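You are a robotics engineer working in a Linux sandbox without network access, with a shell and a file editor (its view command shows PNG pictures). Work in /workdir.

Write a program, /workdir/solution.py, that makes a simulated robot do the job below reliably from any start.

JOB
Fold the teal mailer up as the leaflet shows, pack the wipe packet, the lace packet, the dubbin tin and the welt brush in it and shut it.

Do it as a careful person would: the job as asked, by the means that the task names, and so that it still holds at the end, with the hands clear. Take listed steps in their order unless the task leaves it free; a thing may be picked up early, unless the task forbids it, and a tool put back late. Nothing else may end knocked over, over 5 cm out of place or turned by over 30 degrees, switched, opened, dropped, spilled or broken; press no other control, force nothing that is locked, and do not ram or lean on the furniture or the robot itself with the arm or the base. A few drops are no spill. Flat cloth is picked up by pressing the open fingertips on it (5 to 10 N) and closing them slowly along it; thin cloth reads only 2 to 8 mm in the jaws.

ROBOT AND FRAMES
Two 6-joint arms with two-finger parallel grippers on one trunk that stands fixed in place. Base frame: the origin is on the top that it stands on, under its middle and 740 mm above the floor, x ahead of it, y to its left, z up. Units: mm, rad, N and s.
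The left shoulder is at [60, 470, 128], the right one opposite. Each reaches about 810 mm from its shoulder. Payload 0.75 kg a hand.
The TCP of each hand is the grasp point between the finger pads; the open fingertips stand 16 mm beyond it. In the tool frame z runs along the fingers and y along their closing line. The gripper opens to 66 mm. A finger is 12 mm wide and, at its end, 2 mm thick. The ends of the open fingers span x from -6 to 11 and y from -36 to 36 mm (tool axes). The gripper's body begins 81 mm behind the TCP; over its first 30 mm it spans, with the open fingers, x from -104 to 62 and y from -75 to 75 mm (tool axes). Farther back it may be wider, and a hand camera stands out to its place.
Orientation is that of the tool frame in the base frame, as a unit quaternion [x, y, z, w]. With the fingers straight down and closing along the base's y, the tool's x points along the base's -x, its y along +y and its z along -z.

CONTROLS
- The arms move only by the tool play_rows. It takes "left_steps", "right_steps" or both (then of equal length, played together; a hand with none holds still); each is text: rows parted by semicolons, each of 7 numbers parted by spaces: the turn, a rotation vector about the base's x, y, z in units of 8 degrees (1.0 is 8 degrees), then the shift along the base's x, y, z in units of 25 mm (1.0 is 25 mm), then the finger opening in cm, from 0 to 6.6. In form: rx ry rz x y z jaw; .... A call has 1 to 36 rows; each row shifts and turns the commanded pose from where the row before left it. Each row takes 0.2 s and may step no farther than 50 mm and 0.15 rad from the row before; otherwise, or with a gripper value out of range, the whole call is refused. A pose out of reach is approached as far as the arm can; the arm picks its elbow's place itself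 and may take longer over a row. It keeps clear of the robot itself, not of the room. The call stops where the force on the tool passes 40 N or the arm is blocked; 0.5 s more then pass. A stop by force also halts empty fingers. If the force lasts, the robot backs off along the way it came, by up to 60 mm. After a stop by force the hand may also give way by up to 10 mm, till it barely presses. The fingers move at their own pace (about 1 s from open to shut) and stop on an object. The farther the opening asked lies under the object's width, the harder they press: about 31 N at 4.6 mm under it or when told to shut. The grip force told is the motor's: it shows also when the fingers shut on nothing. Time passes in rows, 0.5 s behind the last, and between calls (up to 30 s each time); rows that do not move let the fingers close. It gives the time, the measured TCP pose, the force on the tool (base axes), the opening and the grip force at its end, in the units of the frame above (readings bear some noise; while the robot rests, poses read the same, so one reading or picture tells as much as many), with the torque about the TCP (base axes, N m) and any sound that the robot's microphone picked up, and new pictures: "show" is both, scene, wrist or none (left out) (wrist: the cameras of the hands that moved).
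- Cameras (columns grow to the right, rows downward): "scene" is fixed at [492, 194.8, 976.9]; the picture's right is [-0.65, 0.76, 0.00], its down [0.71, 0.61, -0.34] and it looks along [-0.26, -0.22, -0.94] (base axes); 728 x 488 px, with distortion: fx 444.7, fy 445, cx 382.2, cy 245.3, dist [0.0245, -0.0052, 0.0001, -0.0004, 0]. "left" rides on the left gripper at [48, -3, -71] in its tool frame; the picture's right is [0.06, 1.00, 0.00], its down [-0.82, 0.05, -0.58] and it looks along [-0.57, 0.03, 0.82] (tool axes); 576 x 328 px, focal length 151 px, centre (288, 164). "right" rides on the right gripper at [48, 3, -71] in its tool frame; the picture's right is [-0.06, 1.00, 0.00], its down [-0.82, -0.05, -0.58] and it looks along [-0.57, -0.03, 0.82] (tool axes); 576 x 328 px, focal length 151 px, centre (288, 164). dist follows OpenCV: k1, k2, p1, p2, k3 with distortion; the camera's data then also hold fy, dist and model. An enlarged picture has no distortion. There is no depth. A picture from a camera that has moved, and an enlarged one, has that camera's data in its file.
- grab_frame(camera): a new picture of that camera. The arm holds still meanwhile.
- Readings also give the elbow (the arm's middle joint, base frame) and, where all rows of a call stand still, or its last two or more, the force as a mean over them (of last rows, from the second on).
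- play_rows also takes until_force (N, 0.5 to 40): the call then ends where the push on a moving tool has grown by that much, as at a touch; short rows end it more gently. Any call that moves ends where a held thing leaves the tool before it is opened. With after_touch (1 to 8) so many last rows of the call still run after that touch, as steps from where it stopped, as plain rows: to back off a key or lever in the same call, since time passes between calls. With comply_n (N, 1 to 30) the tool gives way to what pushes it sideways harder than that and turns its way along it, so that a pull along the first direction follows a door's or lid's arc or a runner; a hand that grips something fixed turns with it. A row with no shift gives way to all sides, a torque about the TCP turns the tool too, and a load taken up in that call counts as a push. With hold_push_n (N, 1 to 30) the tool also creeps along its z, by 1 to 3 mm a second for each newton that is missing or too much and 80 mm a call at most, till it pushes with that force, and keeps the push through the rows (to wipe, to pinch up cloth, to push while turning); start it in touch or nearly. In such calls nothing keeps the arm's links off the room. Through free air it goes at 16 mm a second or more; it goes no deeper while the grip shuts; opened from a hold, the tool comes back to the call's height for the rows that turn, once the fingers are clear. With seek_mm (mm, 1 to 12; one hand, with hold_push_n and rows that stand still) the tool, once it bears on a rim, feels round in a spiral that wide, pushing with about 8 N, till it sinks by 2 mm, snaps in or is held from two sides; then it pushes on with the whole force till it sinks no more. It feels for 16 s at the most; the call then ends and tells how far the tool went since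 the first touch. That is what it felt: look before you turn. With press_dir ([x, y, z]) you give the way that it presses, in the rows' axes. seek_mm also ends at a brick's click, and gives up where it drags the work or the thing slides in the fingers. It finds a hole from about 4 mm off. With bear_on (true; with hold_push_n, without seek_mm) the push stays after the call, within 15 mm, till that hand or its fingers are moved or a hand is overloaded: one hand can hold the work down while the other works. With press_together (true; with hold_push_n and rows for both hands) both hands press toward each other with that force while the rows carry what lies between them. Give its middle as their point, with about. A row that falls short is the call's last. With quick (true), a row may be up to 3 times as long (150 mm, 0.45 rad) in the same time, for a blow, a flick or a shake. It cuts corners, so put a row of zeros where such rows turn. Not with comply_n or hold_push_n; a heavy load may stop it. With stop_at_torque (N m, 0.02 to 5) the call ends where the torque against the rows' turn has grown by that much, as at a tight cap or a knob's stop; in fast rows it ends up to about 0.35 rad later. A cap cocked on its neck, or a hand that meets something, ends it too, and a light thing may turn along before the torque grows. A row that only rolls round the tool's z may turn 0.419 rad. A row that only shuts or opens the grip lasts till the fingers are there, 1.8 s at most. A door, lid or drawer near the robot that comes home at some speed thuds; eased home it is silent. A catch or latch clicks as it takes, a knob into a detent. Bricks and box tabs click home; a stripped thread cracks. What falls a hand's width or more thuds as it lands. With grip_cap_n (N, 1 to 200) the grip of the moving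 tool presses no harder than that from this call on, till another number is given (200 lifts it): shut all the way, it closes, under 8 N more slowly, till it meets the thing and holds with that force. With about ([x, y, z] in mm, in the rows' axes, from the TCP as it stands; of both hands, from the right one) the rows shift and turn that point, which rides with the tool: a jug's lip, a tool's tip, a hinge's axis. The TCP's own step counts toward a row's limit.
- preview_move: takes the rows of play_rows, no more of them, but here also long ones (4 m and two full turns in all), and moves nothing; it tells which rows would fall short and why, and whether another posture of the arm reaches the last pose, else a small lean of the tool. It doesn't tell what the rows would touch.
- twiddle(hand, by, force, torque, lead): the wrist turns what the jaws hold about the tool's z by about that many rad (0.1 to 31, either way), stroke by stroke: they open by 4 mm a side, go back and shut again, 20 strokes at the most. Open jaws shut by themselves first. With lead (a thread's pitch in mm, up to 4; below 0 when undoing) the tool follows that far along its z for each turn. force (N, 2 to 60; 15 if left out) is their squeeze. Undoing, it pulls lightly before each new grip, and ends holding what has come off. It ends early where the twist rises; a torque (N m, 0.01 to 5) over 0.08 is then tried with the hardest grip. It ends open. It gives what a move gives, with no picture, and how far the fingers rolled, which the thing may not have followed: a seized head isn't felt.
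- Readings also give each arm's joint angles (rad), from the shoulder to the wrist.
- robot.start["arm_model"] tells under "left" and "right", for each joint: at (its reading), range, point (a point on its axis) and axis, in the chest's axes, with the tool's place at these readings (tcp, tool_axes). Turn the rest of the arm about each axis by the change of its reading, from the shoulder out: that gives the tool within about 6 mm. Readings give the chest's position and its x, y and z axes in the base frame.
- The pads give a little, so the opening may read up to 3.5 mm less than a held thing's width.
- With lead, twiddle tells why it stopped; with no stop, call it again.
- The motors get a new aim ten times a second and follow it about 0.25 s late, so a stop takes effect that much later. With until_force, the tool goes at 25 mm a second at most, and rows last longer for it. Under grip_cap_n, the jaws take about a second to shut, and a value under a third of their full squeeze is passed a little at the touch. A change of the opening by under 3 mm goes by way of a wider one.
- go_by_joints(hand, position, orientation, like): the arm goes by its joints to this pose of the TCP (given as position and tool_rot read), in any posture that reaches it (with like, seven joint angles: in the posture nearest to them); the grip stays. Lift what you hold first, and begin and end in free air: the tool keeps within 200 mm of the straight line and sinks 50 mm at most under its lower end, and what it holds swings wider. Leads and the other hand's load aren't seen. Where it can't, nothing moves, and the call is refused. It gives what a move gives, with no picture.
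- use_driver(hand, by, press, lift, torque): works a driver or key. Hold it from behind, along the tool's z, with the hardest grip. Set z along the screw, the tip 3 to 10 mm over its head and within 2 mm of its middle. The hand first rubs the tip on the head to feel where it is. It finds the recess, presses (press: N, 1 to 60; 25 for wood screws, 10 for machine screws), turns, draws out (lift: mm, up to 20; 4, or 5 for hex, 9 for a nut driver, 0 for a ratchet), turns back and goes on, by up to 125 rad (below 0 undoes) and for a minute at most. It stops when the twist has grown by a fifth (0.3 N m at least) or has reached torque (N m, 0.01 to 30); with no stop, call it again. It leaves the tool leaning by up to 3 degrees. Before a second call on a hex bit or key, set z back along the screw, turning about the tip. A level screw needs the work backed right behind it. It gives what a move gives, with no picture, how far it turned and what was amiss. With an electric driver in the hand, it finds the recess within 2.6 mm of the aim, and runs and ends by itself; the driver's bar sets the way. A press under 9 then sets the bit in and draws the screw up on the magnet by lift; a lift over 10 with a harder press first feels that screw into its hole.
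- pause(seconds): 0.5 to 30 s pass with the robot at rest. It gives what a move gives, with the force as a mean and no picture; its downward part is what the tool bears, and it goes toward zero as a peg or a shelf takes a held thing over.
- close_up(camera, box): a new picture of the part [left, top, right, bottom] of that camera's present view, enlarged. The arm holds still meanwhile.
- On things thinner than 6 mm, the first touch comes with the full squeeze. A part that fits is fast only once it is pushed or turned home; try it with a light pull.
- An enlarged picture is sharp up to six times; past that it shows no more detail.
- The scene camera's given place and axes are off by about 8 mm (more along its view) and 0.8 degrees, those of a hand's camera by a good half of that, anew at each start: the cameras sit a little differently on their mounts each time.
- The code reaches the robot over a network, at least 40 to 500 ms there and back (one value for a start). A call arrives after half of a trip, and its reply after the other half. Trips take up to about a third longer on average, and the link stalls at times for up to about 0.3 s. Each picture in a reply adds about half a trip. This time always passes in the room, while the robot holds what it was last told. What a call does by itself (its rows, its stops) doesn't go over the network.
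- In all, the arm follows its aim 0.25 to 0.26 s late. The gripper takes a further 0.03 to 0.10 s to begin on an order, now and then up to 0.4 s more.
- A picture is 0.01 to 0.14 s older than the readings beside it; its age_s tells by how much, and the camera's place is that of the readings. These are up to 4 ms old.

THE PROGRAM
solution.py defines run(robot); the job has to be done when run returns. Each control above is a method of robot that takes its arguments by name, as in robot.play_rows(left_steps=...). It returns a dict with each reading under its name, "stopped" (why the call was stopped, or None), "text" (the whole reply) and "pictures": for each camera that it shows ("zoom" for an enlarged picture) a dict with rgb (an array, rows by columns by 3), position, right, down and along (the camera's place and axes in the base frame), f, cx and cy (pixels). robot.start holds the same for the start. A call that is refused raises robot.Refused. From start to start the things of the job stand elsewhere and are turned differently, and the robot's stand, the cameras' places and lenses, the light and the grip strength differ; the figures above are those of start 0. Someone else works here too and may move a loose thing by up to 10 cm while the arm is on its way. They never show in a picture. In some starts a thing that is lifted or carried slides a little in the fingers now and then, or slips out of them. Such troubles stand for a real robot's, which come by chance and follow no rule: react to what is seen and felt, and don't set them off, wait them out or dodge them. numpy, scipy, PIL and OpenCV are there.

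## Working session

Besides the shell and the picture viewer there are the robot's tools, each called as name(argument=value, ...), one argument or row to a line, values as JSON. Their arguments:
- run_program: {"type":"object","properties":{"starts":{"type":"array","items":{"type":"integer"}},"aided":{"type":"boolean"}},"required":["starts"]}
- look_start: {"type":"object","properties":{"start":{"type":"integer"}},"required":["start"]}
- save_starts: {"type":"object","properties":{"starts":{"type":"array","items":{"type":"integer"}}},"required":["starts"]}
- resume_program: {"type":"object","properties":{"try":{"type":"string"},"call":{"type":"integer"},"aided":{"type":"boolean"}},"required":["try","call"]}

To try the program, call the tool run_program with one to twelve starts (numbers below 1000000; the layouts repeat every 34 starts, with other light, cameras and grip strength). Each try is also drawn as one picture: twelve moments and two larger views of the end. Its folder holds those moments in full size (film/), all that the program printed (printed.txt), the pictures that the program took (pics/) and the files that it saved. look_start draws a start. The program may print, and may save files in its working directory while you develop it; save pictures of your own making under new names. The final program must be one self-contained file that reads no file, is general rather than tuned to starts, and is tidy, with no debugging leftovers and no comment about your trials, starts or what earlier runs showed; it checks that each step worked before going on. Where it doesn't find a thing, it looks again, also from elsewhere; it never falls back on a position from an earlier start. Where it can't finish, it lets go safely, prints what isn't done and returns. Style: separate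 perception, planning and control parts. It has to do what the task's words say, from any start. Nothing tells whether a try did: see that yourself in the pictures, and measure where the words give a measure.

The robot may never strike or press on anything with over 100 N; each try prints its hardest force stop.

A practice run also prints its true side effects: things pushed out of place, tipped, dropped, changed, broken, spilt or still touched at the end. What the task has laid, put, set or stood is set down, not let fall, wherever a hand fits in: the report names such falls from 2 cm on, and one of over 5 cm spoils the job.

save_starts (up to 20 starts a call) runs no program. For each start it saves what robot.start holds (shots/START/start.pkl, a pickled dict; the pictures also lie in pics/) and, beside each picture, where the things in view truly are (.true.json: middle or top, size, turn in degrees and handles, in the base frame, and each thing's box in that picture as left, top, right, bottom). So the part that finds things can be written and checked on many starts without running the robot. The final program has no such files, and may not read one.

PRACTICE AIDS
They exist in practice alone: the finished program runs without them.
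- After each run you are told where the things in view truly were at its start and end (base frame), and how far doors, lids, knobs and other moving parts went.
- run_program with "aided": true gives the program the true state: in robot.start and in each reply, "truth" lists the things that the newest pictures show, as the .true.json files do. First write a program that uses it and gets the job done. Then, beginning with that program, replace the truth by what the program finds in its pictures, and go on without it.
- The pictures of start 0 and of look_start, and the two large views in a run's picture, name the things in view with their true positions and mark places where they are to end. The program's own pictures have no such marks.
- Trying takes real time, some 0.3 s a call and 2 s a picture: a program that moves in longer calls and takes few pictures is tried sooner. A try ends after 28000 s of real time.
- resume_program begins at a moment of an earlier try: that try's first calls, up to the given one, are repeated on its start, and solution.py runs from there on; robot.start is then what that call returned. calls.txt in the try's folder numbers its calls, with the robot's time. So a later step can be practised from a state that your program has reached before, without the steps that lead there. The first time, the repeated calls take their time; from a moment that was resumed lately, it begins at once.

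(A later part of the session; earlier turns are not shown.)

```bash
cd /workdir && wc -l src/* && cat src/8_steps.py
```

```text
   126 src/1_geometry.py
   130 src/2_model.py
   264 src/3_perception.py
   135 src/4_things.py
   328 src/5_control.py
   426 src/6_planning.py
   159 src/7_lookout.py
   619 src/8_steps.py
  2187 total
# ======================================================================================
# The job's steps
#
# Each step looks first, does what is missing, and raises Trouble unless it then sees its result.
# ======================================================================================


def anywhere(name, low, high, step):
    return [{name: angle} for angle in np.arange(low, high + 0.1, step)]


def side_shapes(side):
    """How a side may stand: flat, more or less creased, or rolled in."""
    shapes = [(outer, min(bend, 50), max(bend - 50, 0)) for outer, bend in product(range(0, 81, 10), range(0, 121, 12))]
    return [{name + SIGN[side]: angle for name, angle in zip(("outer", "top", "inner"), shape)} for shape in shapes + [(90, 81, 99)]]


def tuck_shapes():
    """How the tuck flap may stand on the open lid."""
    return [{"lid": lid, "tuck": tuck} for lid, tuck in product(np.arange(-3, 5, 1.5), range(0, 91, 3))]


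def lid_shapes():
    """How the lid may stand once its flaps are creased: sprung open, or with its tuck flap behind the front wall."""
    return [{"lid": lid, "tuck": 57 if lid < 76 else 179 - lid} for lid in range(29, 102, 3)]


class Job:
    def __init__(self, robot):
        self.rig = Rig(robot)
        self.lookout = Lookout(self.rig)
        self.mailer, self.look = self.lookout.mailer, self.lookout.look
        self.loose, self.packed = self.lookout.loose, self.lookout.packed

    def angle(self, name, side=None):
        return self.mailer.angles[name + SIGN.get(side, "")]

    # ---- moves that many steps share

    def go(self, sides, ways, settle=False, **options):
        """Move one hand or both along ways in the mailer's frame; `ways` may be a function of the side."""
        sides = np.atleast_1d(sides).tolist()
        plan = {side: ways(side) if callable(ways) else ways for side in sides}
        self.rig.move({side: [placed(way, side, self.mailer.place) for way in plan[side]] for side in sides}, **options)
        if settle:
            self.rig.settle(sides)

    def shifted(self, side, step, **more):
        """The way to a step from the hand's present goal."""
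        here = placed(Way(inverse(self.mailer.place) @ self.rig.arm[side].goal), side, np.eye(4))
        return Way(pose(step) @ here.pose, **more)

    def rise(self, sides, height):
        """Lift the fingertips straight up to a height, or as far as the arms can."""
        ways = {}
        for side in np.atleast_1d(sides).tolist():
            arm = self.rig.arm[side]
            for lift in np.arange(height - put(arm.goal, TIP)[2], 3, -15)[::-1]:
                if arm.posture(pose(lift * UP) @ arm.goal, arm.aim) is not None:
                    ways[side] = [Way(pose(lift * UP) @ arm.goal)]
        if ways:
            self.rig.move(ways)

    def away(self, sides=SIDES):
        self.rise(sides, 120)
        self.rig.move({side: [vantage(self.mailer.place, side)] for side in np.atleast_1d(sides).tolist()}, speed=200)

    def grasp(self, side, ways, least, most):
        """Go through the ways with open jaws, shut them, and check by their width that they hold something."""
        self.go(side, ways, settle=True)
        self.go(side, [Way(jaw=0)], hold=3, grip_cap_n=200)
        expect(least < self.rig.arm[side].width < most, f"the {HAND[side]} hand closed to {self.rig.arm[side].width} mm")

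    def let_go(self, side, jaw):
        self.go(side, [Way(rows=2), Way(jaw=jaw)], hold=3)
        self.go(side, [self.shifted(side, 60 * UP)])

    def take_front_wall(self, side, Y=22):
        self.grasp(side, [on_front_wall(self.angle("front"), 95, 40, Y, swing=True), on_front_wall(self.angle("front"), 42, 40, Y)], 0.3, 6)

    def take_side_wall(self, side, X=0):
        self.grasp(side, [on_side_wall(36, 105, X, swing=True), on_side_wall(36, 30, X)], 5, 13)

    # ---- after trouble

    def lower_load(self, side):
        arm = self.rig.arm[side]
        if arm.jaw == 0 and arm.width > 15:
            self.go(side, [self.shifted(side, UP * (4 - arm.tip()[2]))], until_force=8)

    def release(self, side):
        arm = self.rig.arm[side]
        self.go(side, [Way(rows=2), Way(jaw=max(arm.jaw, arm.width + 14))], hold=3)

    def back_out(self, side):
        self.rig.move({side: [Way(self.rig.arm[side].goal @ pose(-45 * UP))]}, speed=60, grip_cap_n=200)

    def retreat(self, sides=SIDES):
        for side, move in product(sides, (self.lower_load, self.release, self.back_out, self.away)):
            try:
                move(side)
            except Trouble as trouble:
                print(f"while backing off: {trouble}")

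    # ---- getting ready

    def survey(self):
        self.lookout.find_blank()
        self.lookout.calibrate()
        self.lookout.calibrate_scene()

    def clear_space(self):
        self.lookout.find_things(self.loose)
        areas = working_areas(self.mailer.place)
        for thing in self.loose:
            if room_around(thing, areas) < 10:
                space, frame = self.pick_up(thing)
                place = space.parking_place(thing.moved(frame), areas)
                self.rig.move({space.arm.side: space.carrying(frame, place)})
                self.set_down(thing, space.arm.side, place)

    def slide(self, goal):
        """Slide the blank under both hands' fingertips; they slip on it, so each stroke is made longer than the way left."""
        press = pinning(0, 110, (0.25, 0), 8, EY)
        for stretch in (1, 1.4, 1.4, 1.4, 1.4, 1.4):
            start = self.mailer.place
            self.go(SIDES, press)
            self.mailer.place = blend(start, goal, stretch)
            self.go(SIDES, [press[-1], replace(press[-2], rows=8)], speed=50, spin=0.25, hold=2)
            self.away()
            self.mailer.place = blend(start, goal, 0.65 * stretch)
            self.look()
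            if is_near(self.mailer.place, goal, 9, 3):
                return

    def drag(self, goal):
        """Slide the mailer by its left side wall or, until that stands, by its front wall."""
        side = LEFT if self.is_rolled(LEFT) else RIGHT
        (self.take_side_wall if side == LEFT else self.take_front_wall)(side)
        self.rig.move({side: [Way(goal @ inverse(self.mailer.place) @ self.rig.arm[side].goal)]}, speed=70)
        self.mailer.place = goal
        self.rig.settle([side])
        self.let_go(side, 30)
        self.away(side)
        self.look()

    def bring(self, goal, distance=9, degrees=3):
        """Bring the mailer to a place, unless it lies that near to it."""
        if not is_near(self.mailer.place, goal, distance, degrees):
            (self.drag if self.angle("front") > 60 else self.slide)(goal)
            expect(is_near(self.mailer.place, goal, 12, 5), "the mailer did not get to its place")

    def centre_blank(self):
        self.away()
        self.look()
        self.bring(FOLDING_PLACE)

    # ---- folding

    def fold_back_ear(self, side):
        doubt = anywhere("back ear" + SIGN[side], 0, 112, 7)
        self.look(doubt)
        self.bring(FOLDING_PLACE, 20, 6)
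        if self.angle("back ear", side) < 14:
            self.go(side, [nip_back_ear(0, 100, swing=True), nip_back_ear(0, 12), nip_back_ear(0, 5, speed=25)], settle=True)
            self.go(side, [nip_back_ear(0, speed=15), nip_back_ear(0, force=18, rows=2)])
            self.go(side, [nip_back_ear(0, 0, 18, True)], hold=2, grip_cap_n=9)
            self.go(side, [nip_back_ear(angle, 0, 20, True) for angle in (12.5, 25, 37.5, 50)], spin=0.4)
            self.go(side, [nip_back_ear(50, 1, 0, True, rows=2), nip_back_ear(50, 3), nip_back_ear(50, 4)], hold=4)
            self.go(side, [nip_back_ear(50, 12), nip_back_ear(25, 70)], grip_cap_n=200)
            self.away(side)
            self.look(doubt)
            expect(self.angle("back ear", side) >= 14, "the ear stayed flat")
        if self.angle("back ear", side) < 80:
            self.go(-side, pinning(-25, 42, (0, -0.35), 16), hold=1)
            self.look()
            approach, sweep = back_ear_sweep(self.angle("back ear", side))
            self.go(side, approach, settle=True)
            self.go(side, sweep, speed=60)
            self.away()
            self.look(doubt)
            expect(self.angle("back ear", side) >= 80, "the ear sprang back")

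    def fold_front_wall(self):
        doubts = [anywhere("front", 0, 100, 5)] + [anywhere("front ear" + sign, -60, 30, 10) for sign in SIGN.values()]
        pin = pinning(-20, 22, (0.35, -0.2), 14, EY)
        self.look(*doubts)
        self.bring(FOLDING_PLACE, 15, 6)
        if self.angle("front") < 14:
            ear = on_back_ear(0, 0, 0, 24)
            self.grasp(RIGHT, [on_back_ear(0, 0, 40, 110, swing=True), replace(ear, jaw=40)], 0.3, 6)
            self.go(RIGHT, [tipped(ear, -290 * EX, -EY, 6.5)], speed=40, settle=True)
            self.go(LEFT, [behind_front_wall(40, 110, jaw=66, swing=True), behind_front_wall(7, 80, jaw=66)], settle=True)
            self.go(LEFT, [behind_front_wall(10, 49, jaw=66, speed=30)])
            self.go(RIGHT, [ear], speed=40)
            self.let_go(RIGHT, 30)
            self.go(RIGHT, pin, hold=1)
            self.go(LEFT, front_wall_start(), speed=40)
            self.away()
            self.look(*doubts)
            expect(self.angle("front") >= 14, "the front wall stayed flat")
        if self.angle("front") < 77:
            self.go(RIGHT, pin, hold=1)
            self.look()
            approach, over, back = front_wall_sweep(self.angle("front"))
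            self.go(LEFT, approach, settle=True)
            self.go(LEFT, over, speed=40)
            for force in (12, 17, 22):
                self.go(LEFT, [behind_front_wall(172, 46, force, rows=2)], hold=2)
                if self.rig.arm[LEFT].lag()[2] > -8:
                    break
            self.go(LEFT, back)
            self.away()
            self.look(*doubts)
            expect(self.angle("front") >= 77, "the front wall sprang back")

    def fold_front_ear(self, side):
        doubt = anywhere("front ear" + SIGN[side], -60, 110, 10)
        self.look(doubt)
        if self.angle("front ear", side) < 80:
            self.bring(FOLDING_PLACE, 25, 7)
            self.take_front_wall(-side, 40)
            self.go(-side, [Way(push=-12 * UP, rows=2)])
            self.go(side, front_ear_sweep(self.angle("front")))
            self.let_go(-side, 40)
            self.away()
            self.look(doubt)
            expect(self.angle("front ear", side) >= 80, "the ear sprang back")

    def is_creased(self, side):
        return self.angle("outer", side) > 30 and self.angle("top", side) + self.angle("inner", side) > 35

    def is_rolled(self, side):
        return self.angle("outer", side) > 78 and self.angle("top", side) + self.angle("inner", side) > 160

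    def get_under_side(self, side):
        self.go(side, [behind_side(35, 0, 0, 110, swing=True), behind_side(7.5, 0, 0, 71)], settle=True)
        self.go(side, [behind_side(8.5, 0, 0, 45, speed=40)])

    def crease_side(self, side):
        """The other hand tilts the mailer for the fingers to get under the flat side, and then holds it down."""
        self.look(side_shapes(side))
        if self.is_creased(side):
            return
        self.bring(ROLLING_PLACE, 25, 9)
        if self.is_rolled(-side):
            self.take_side_wall(-side)
            holding, line = on_side_wall(0), (OUTER * EY, -EX, 7.5)
        else:
            self.take_front_wall(-side)
            holding, line = on_front_wall(max(self.angle("front"), 87), 42, 0), (-290 * EX, -EY, 8.5)
        holding_down = [holding, replace(holding, push=-14 * UP, rows=2)]
        if self.angle("outer", side) < 20:
            self.go(-side, [tipped(holding, *line)], speed=50, settle=True)
            self.get_under_side(side)
            self.go(-side, holding_down, speed=40)
        else:
            self.go(-side, holding_down, speed=40)
            self.look()
            self.get_under_side(side)
        self.go(side, side_sweep(), speed=50)
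        self.let_go(-side, 36)
        self.away()
        self.look(side_shapes(side))
        expect(self.is_creased(side), "the side wall's top is not creased")

    def holds_back_wall(self):
        """Whether the right hand holds the wall up by its ear; let go before a side is in, the blank would tip back."""
        arm = self.rig.arm[RIGHT]
        return self.angle("back") > 45 and not self.is_rolled(LEFT) and arm.jaw == 0 and arm.width > 0.3

    def raise_back_wall(self):
        self.go(LEFT, pinning(-14, 42, (-0.05, -0.05), 18, EY - EX, 40), hold=1)
        self.look(anywhere("back", 0, 60, 3))
        start = self.angle("back")
        self.grasp(RIGHT, [raising_back_wall(start, 30, 100, swing=True), raising_back_wall(start, 30)], 0.3, 6)
        self.go(RIGHT, [raising_back_wall(back) for back in (*np.linspace(start, 62, 9)[1:], 65)], speed=40, grip_cap_n=20)
        self.mailer.angles["back"] = 72
        self.go(LEFT, [self.shifted(LEFT, 6 * UP, rows=2), self.shifted(LEFT, (15, 15, 40)), self.shifted(LEFT, (25, 45, 125))])
        self.away(LEFT)
        self.go(RIGHT, [raising_back_wall(back) for back in (72, 78)], speed=40)

    def straighten_back_wall(self):
        arm = self.rig.arm[RIGHT]
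        for _ in range(4):
            self.look(anywhere("back", 50, 100, 2))
            short = 87.5 - self.angle("back")
            if abs(short) < 1.5 and arm.push[2] < 0:
                return
            turned = hinged(put(self.mailer.place, BACK * EX), self.mailer.place[:3, 1], np.radians(short)) @ arm.true()
            self.rig.move({RIGHT: [Way(pose(arm.lag()[2] * UP) @ turned, push=(1, 0, -6), rows=2)]}, speed=30)
        expect(abs(short) < 4, "the back wall does not stand upright")

    def squeeze_side(self, side):
        """Squeeze the inner wall down beside the outer one; friction holds it back until the jaws have opened again."""
        for _ in range(30):
            self.go(side, [on_side_wall(22, 20)], speed=40, hold=2)
            self.go(side, [on_side_wall(0, 20)], hold=4)
            if self.rig.arm[side].width < 10.5:
                return
        raise Trouble("the inner wall did not come down")

    def seat_tabs(self, side, clicks):
        """Bear down on the squeezed side, whose inner wall creeps down, until this many clicks have been heard."""
        self.go(side, [on_side_wall(0, 20, push=-12 * UP, rows=2)])
        more = np.clip(MOST_FORCE - self.rig.arm[side].force, 0, 7)
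        self.go(side, [on_side_wall(0, 20, push=-(12 + more) * UP, rows=2)])
        for _ in range(8):
            if self.rig.clicks < clicks:
                self.rig.wait(3)
        self.go(side, [on_side_wall(0, 20, rows=2)])

    def roll_side(self, side):
        """Roll a creased side over the ears until both its tabs take; the other hand holds the box."""
< truncated 8 characters >clicks = self.rig.clicks + 2
        ready, roll = rolling_side()
        self.go(side, ready, settle=True)
        self.go(side, roll, speed=50, grip_cap_n=200)
        for _ in range(4):
            if self.rig.clicks < clicks:
                self.squeeze_side(side)
                self.seat_tabs(side, clicks)
        self.go(side, [on_side_wall(26, 20)], hold=2)
        self.go(side, [on_side_wall(26, 90)])
        if self.rig.clicks < clicks:
            self.away(side)
            self.look(side_shapes(side))
            expect(self.is_rolled(side), "the tabs did not take")
        self.let_go(-side, 26)
        self.away()
        self.look(side_shapes(side), anywhere("back", 40, 94, 3))
        expect(self.is_rolled(side), "the side sprang open")

    def roll_first_side(self):
        self.look(side_shapes(LEFT), anywhere("back", 0, 90, 3))
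        if self.is_rolled(LEFT):
            self.retreat()
            return
        if not self.holds_back_wall():
            self.bring(RAISING_PLACE, 6)
            self.raise_back_wall()
        self.straighten_back_wall()
        self.roll_side(LEFT)

    def roll_second_side(self):
        self.look(side_shapes(RIGHT))
        if not self.is_rolled(RIGHT):
            self.bring(ROLLING_PLACE, 25, 9)
            self.take_side_wall(LEFT)
            self.go(LEFT, [Way(push=-12 * UP, rows=2)])
            self.look()
            self.roll_side(RIGHT)

    # ---- packing

    def space_for(self, thing):
        """The space of the hand on whose side a thing lies."""
        others = [other.outline() for other in self.loose if other is not thing and other.place is not None]
        floor = put(self.mailer.place, np.c_[PANELS["floor"].outline, np.zeros(4)])
        return Space(self.rig.arm[side_of(thing.place[:3, 3])], others + [floor], OPEN_LID if self.is_rolled(LEFT) else MAST)

    def find_again(self, thing, side):
        near, thing.place = thing.place, None
        thing.place = self.lookout.sight(thing, side, near, 110)
        expect(thing.place is not None, f"the {thing.name} is not where it was")

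    def hover(self, thing, side, frame):
        """Bring the open hand over a thing, and see from there just where it lies."""
        self.rise(side, HOVER_HEIGHT)
        self.rig.move({side: [over(frame, HOVER_HEIGHT, 66, swing=True), over(frame, 40)]})
        self.rig.settle([side])
        self.find_again(thing, side)

    def draw(self, thing, side, axes, step, jaw, behind):
        """Press the fingertips on a thing's top, with the hand turned to these axes, and slide it by a step."""
        ready, draw = drawing(thing, pose(thing.place[:3, 3], axes), step, jaw, behind)
        self.rig.move({side: ready})
        self.rig.settle([side])
        self.rig.move({side: draw})

    def draw_out(self, thing, space):
        """Slide a thing to where the hand can take it."""
        side = space.arm.side
        frame, step = space.draw(thing)
        self.hover(thing, side, frame)
        if np.linalg.norm(thing.place[:3, 3] - frame[:3, 3]) < 20:
            self.draw(thing, side, frame[:3, :3], step, 24, 3)
            self.find_again(thing, side)

    def approach(self, thing, space):
        """Get over a thing; returns the frame to take it in."""
        for _ in range(8):
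            options = space.grips(thing)
            if not options:
                self.draw_out(thing, space)
                continue
            self.hover(thing, space.arm.side, options[0])
            for frame in thing.frames():
                if is_near(frame, options[0], 20, 7) and space.reaches(frame, -4):
                    return frame
        raise Trouble(f"the {thing.name} does not keep its place")

    def lift(self, thing, side, frame, spare):
        """Come down round a thing with the jaws `spare` mm wider than it is, grip it and lift it a little."""
        arm = self.rig.arm[side]
        self.rig.move({side: [over(frame, 24, min(66, thing.size[1] + spare))]})
        self.rig.settle([side])
        thing.place, thing.lifts = None, thing.lifts + 1
        self.rig.move({side: [over(frame, 0)]}, speed=50)
        expect(arm.lag()[2] > -6, f"the fingers came down on the {thing.name}")
        self.rig.move({side: [Way(jaw=0)]}, hold=3, grip_cap_n=200)
        expect(-6 < arm.width - thing.size[1] < 3, f"the fingers missed the {thing.name}")
        self.rig.move({side: [over(frame, CARRY_HEIGHT)]}, speed=80)

    def pick_up(self, thing):
        """Take a thing from the table; returns the space of the hand, and the frame it was taken in."""
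        space = self.space_for(thing)
        frame = self.approach(thing, space)
        self.lift(thing, space.arm.side, frame, 24)
        return space, frame

    def set_down(self, thing, side, place):
        expect(self.rig.arm[side].width > thing.size[1] - 6, f"the {thing.name} slipped out")
        self.rig.move({side: [over(place, 8)]}, speed=60)
        self.rig.settle([side], 1.5)
        self.rig.move({side: [over(place, -1.5, speed=30), Way(jaw=min(66, thing.size[1] + 9))]}, hold=3)
        self.rig.move({side: [over(place, 40), over(place, HOVER_HEIGHT, 66)]}, speed=80)
        expect(self.lookout.sight(thing, side, place, 15) is not None, f"the {thing.name} does not lie where it was put")
        thing.place, thing.lifts = place, 0

    def in_box_frame(self, thing):
        return thing.moved(inverse(self.mailer.place) @ thing.place)

    def rake(self, thing, side, step):
        """Slide or topple a thing by a step in the mailer's frame, with a hand that leans off the side wall."""
        box = self.mailer.place[:3, :3]
        axes, step = box @ turn(EX, side * (0.33 if thing.inside else -0.33)), box @ step
        if thing.inside:
            self.go(-side, beside_side_wall())
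        self.rig.move({side: [over(pose(thing.place[:3, 3] * [1, 1, 0], axes), OVER_BOX, 0, swing=True)]})
        self.draw(thing, side, axes, step, 0, 6 * (thing.size[2] < ON_EDGE))
        thing.place = pose(step) @ thing.place
        self.away(side)
        if thing.inside:
            self.go(-side, beside_side_wall()[1::-1])
            self.away(-side)
        self.look()

    def recover(self, thing):
        """Find a lost thing and, in the box or beside it, rake it until it lies flat and clear of the walls."""
        self.lookout.find_lost(thing)
        if thing.face is thing.faces[0] and not thing.inside and raking_step(self.in_box_frame(thing), self.packed) is None:
            return
        for rakes in range(4):
            side = side_of(self.in_box_frame(thing).place[:3, 3])
            score = self.lookout.inspect(thing, side, thing.place, FAINT_LIKENESS)
            self.away(side)
            step = raking_step(self.in_box_frame(thing), self.packed)
            if step is None or score == FAINT_LIKENESS or rakes == 3:
                break
            self.rake(thing, side, step)
        expect(score > LEAST_LIKENESS, f"the {thing.name} is not clearly seen")

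    def carry_in(self, thing):
        space, frame = self.pick_up(thing)
        side, place = space.arm.side, self.mailer.place @ packing_place(thing, self.packed)
        far, near = (self.mailer.place @ planar(0, Y * side, 0) for Y in (250, 160))
        self.rig.move({side: space.carrying(frame, far) + [over(near, 80), over(place, 80 - place[2, 3])]})
        self.set_down(thing, side, place)
        self.away(side)

    def lay_again(self, thing):
        """Take up a thing that has fallen into the box and set it down in its place, if the fingers have room."""
        box, frame = self.mailer.place, grip_in_box(self.in_box_frame(thing), self.packed)
        if frame is None or thing.lifts > 2:
            print(f"The {thing.name} has fallen into the box and stays as it lies.")
            return
        side = side_of(frame[:3, 3])
        self.rig.move({side: [over(box @ frame, OVER_BOX - frame[2, 3], min(66, thing.size[1] + 18), swing=True)]})
        self.lift(thing, side, box @ frame, 18)
        self.set_down(thing, side, box @ packing_place(thing, self.packed))
        self.away(side)

    def pack(self, thing):
        self.look()
        self.bring(SHUTTING_PLACE, 12, 4)
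        if thing.place is None or thing.lifts:
            self.recover(thing)
        (self.lay_again if thing.inside else self.carry_in)(thing)
        self.loose.remove(thing)
        self.packed.append(self.in_box_frame(thing))

    # ---- shutting

    def crease_tuck(self):
        self.look(tuck_shapes())
        if self.angle("tuck") < 42:
            self.bring(SHUTTING_PLACE, 12, 4)
            self.take_side_wall(LEFT, 30)
            self.go(LEFT, [Way(push=-15 * UP, rows=2)])
            self.look()
            angles, start = self.mailer.angles, self.angle("tuck")
            self.grasp(RIGHT, [beside_tuck(angles), on_tuck(angles, start, 40)], 0.3, 6)
            self.go(RIGHT, [on_tuck(angles, tuck) for tuck in (*np.linspace(start, 120, 7)[1:], 120, 90, 60)], spin=0.5)
            self.go(RIGHT, [on_tuck(angles, 60, 30)], hold=2)
            self.go(RIGHT, [on_tuck(angles, 60, 30, 60)])
            self.let_go(LEFT, 30)
            self.away()
            self.look(tuck_shapes())
            expect(self.angle("tuck") >= 42, "the tuck flap sprang back")

    def wings_are_in(self):
        wings = (anywhere("wing" + sign, 0, 55, 5) + [{"wing" + sign: 88}] for sign in SIGN.values())
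        self.look(anywhere("lid", 0, 75, 2), *wings)
        return self.angle("lid") > 35 and min(self.angle("wing", side) for side in SIDES) > 75

    def fold_wings(self):
        """Crease the lid by its flat wings, fold these, and lower the lid until they stand inside the side walls."""
        if self.wings_are_in():
            return
        self.bring(SHUTTING_PLACE, 7, 3)
        angles, lid = dict(self.mailer.angles), self.angle("lid")
        wing = {side: self.angle("wing", side) for side in SIDES}
        self.go(SIDES, lambda side: [beside_wing(dict(angles, **{"wing+": wing[side]})), on_wing(angles, wing[side], lid, 40)], settle=True)
        self.go(SIDES, [Way(jaw=0)], hold=4, grip_cap_n=200)
        expect(all(arm.width > 0.3 for arm in self.rig.arm.values()), "the fingers missed a wing")
        if lid < 30:
            stages = [(0, a, 4) for a in (20, 35, 50, 65, 76, 84, 84)] + [(0, 70, 2), (0, 55, 2), (5, 40, 2), (20, 28, 2), (45, 22, 2)]
            self.go(SIDES, [on_wing(angles, wing, lid, down=down) for wing, lid, down in stages], spin=0.5)
        self.go(SIDES, [on_wing(angles, wing, 20, down=3) for wing in (60, 72, 84, 90, 95)], spin=0.5)
        self.go(SIDES, [on_wing(angles, *p, down=3) for p in ((95, 27), (95, 34), (95, 41), (92, 47))], spin=0.4)
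        self.go(SIDES, [on_wing(angles, 90, 47, rows=2), on_wing(angles, 90, 47, 14)], hold=3)
        self.go(SIDES, [on_wing(angles, *p) for p in ((88, 46, 14, 20), (84, 42, 14, 45), (50, 30, 14, 80))])
        self.away()
        expect(self.wings_are_in(), "the wings are not inside")

    def lead_tuck_in(self):
        """Lower the lid, and bend the tuck flap so far that it passes behind the front wall."""
        angles, lid = self.mailer.angles, self.angle("lid")
        self.go(RIGHT, [astride_tuck(angles, lid, angles["tuck"], 50, swing=True), astride_tuck(angles, lid, angles["tuck"], 6)], settle=True)
        stages = ((0, angles["tuck"]), (50, 68), (52, 80), (55, 92), (58, 102), (61, 108), (66, 108), (71, 106), (76, 103), (79, 100))
        self.rig.follow(RIGHT, [placed(astride_tuck(angles, max(lid, low), tuck), RIGHT, self.mailer.place) for low, tuck in stages])
        self.go(RIGHT, [pressing_lid(angles, 79, 3, dip=60, jaw=38, rows=4)], speed=50)

    def press_lid(self):
        """Press the lid a little harder each time, until the fingertip tells that it lies level with the walls."""
        angles = self.mailer.angles
        level = 180 - angles["back"]
        self.go(RIGHT, [pressing_lid(angles, 82, 2, rows=4)], speed=50)
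        for force in range(0, 15, 2):
            self.go(RIGHT, [pressing_lid(angles, level, force, 3, rows=2)], speed=30)
            if self.rig.arm[RIGHT].lag()[2] > -1.5:
                break
        expect(self.rig.arm[RIGHT].lag()[2] > -4, "the lid does not go all the way down")
        self.go(RIGHT, [pressing_lid(angles, level, height=70)])

    def shut_lid(self):
        """The left hand stands behind the box, so that it cannot slide away from the right one."""
        self.look(lid_shapes())
        tucked = self.angle("lid") > 76
        if self.angle("lid") < 35:
            self.fold_wings()
        angles = self.mailer.angles
        approach, press = backstop()
        self.go(LEFT, approach, settle=True)
        self.go(LEFT, press)
        if tucked:
            self.go(RIGHT, [pressing_lid(angles, 80, height=60, swing=True), pressing_lid(angles, 80, height=8)], settle=True)
        else:
            self.lead_tuck_in()
        self.press_lid()
        self.go(LEFT, [self.shifted(LEFT, (-3, 0, 4), rows=2), self.shifted(LEFT, (-12, 20, 20)), self.shifted(LEFT, (-15, 70, 90))])
        self.away()
        self.rig.wait(5)
        self.look(lid_shapes())
        expect(self.angle("back") + self.angle("lid") > 172, "the lid sprang open")

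    def steps(self):
        yield "find the blank", self.survey
        yield "make room", self.clear_space
        yield "slide the blank between the hands", self.centre_blank
        for side in SIDES:
            yield f"fold the {HAND[side]} back ear", partial(self.fold_back_ear, side)
        yield "fold the front wall", self.fold_front_wall
        for side in SIDES:
            yield f"fold the {HAND[side]} front ear", partial(self.fold_front_ear, side)
        yield "crease the left side", partial(self.crease_side, LEFT)
        yield "raise the back wall and roll the left side in", self.roll_first_side
        yield "crease the right side", partial(self.crease_side, RIGHT)
        yield "roll the right side in", self.roll_second_side
        for thing in list(self.loose):
            yield f"pack the {thing.name}", partial(self.pack, thing)
        yield "fold the tuck flap", self.crease_tuck
        yield "fold the wings in", self.fold_wings
        yield "shut the lid", self.shut_lid


TRIES = 5


def attempt(job, title, step):
    for tries_left in reversed(range(TRIES)):
        try:
            step()
            return True
        except Trouble as trouble:
            print(f"{title}: {trouble}")
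            job.retreat([LEFT] if job.holds_back_wall() and tries_left else SIDES)
    return False


def run(robot):
    job = Job(robot)
    steps = list(job.steps())
    for done, (title, step) in enumerate(steps):
        if not attempt(job, title, step):
            print("Not done:", "; ".join(title for title, _ in steps[done:]))
            return
    print("The mailer is folded, packed and shut.")
```

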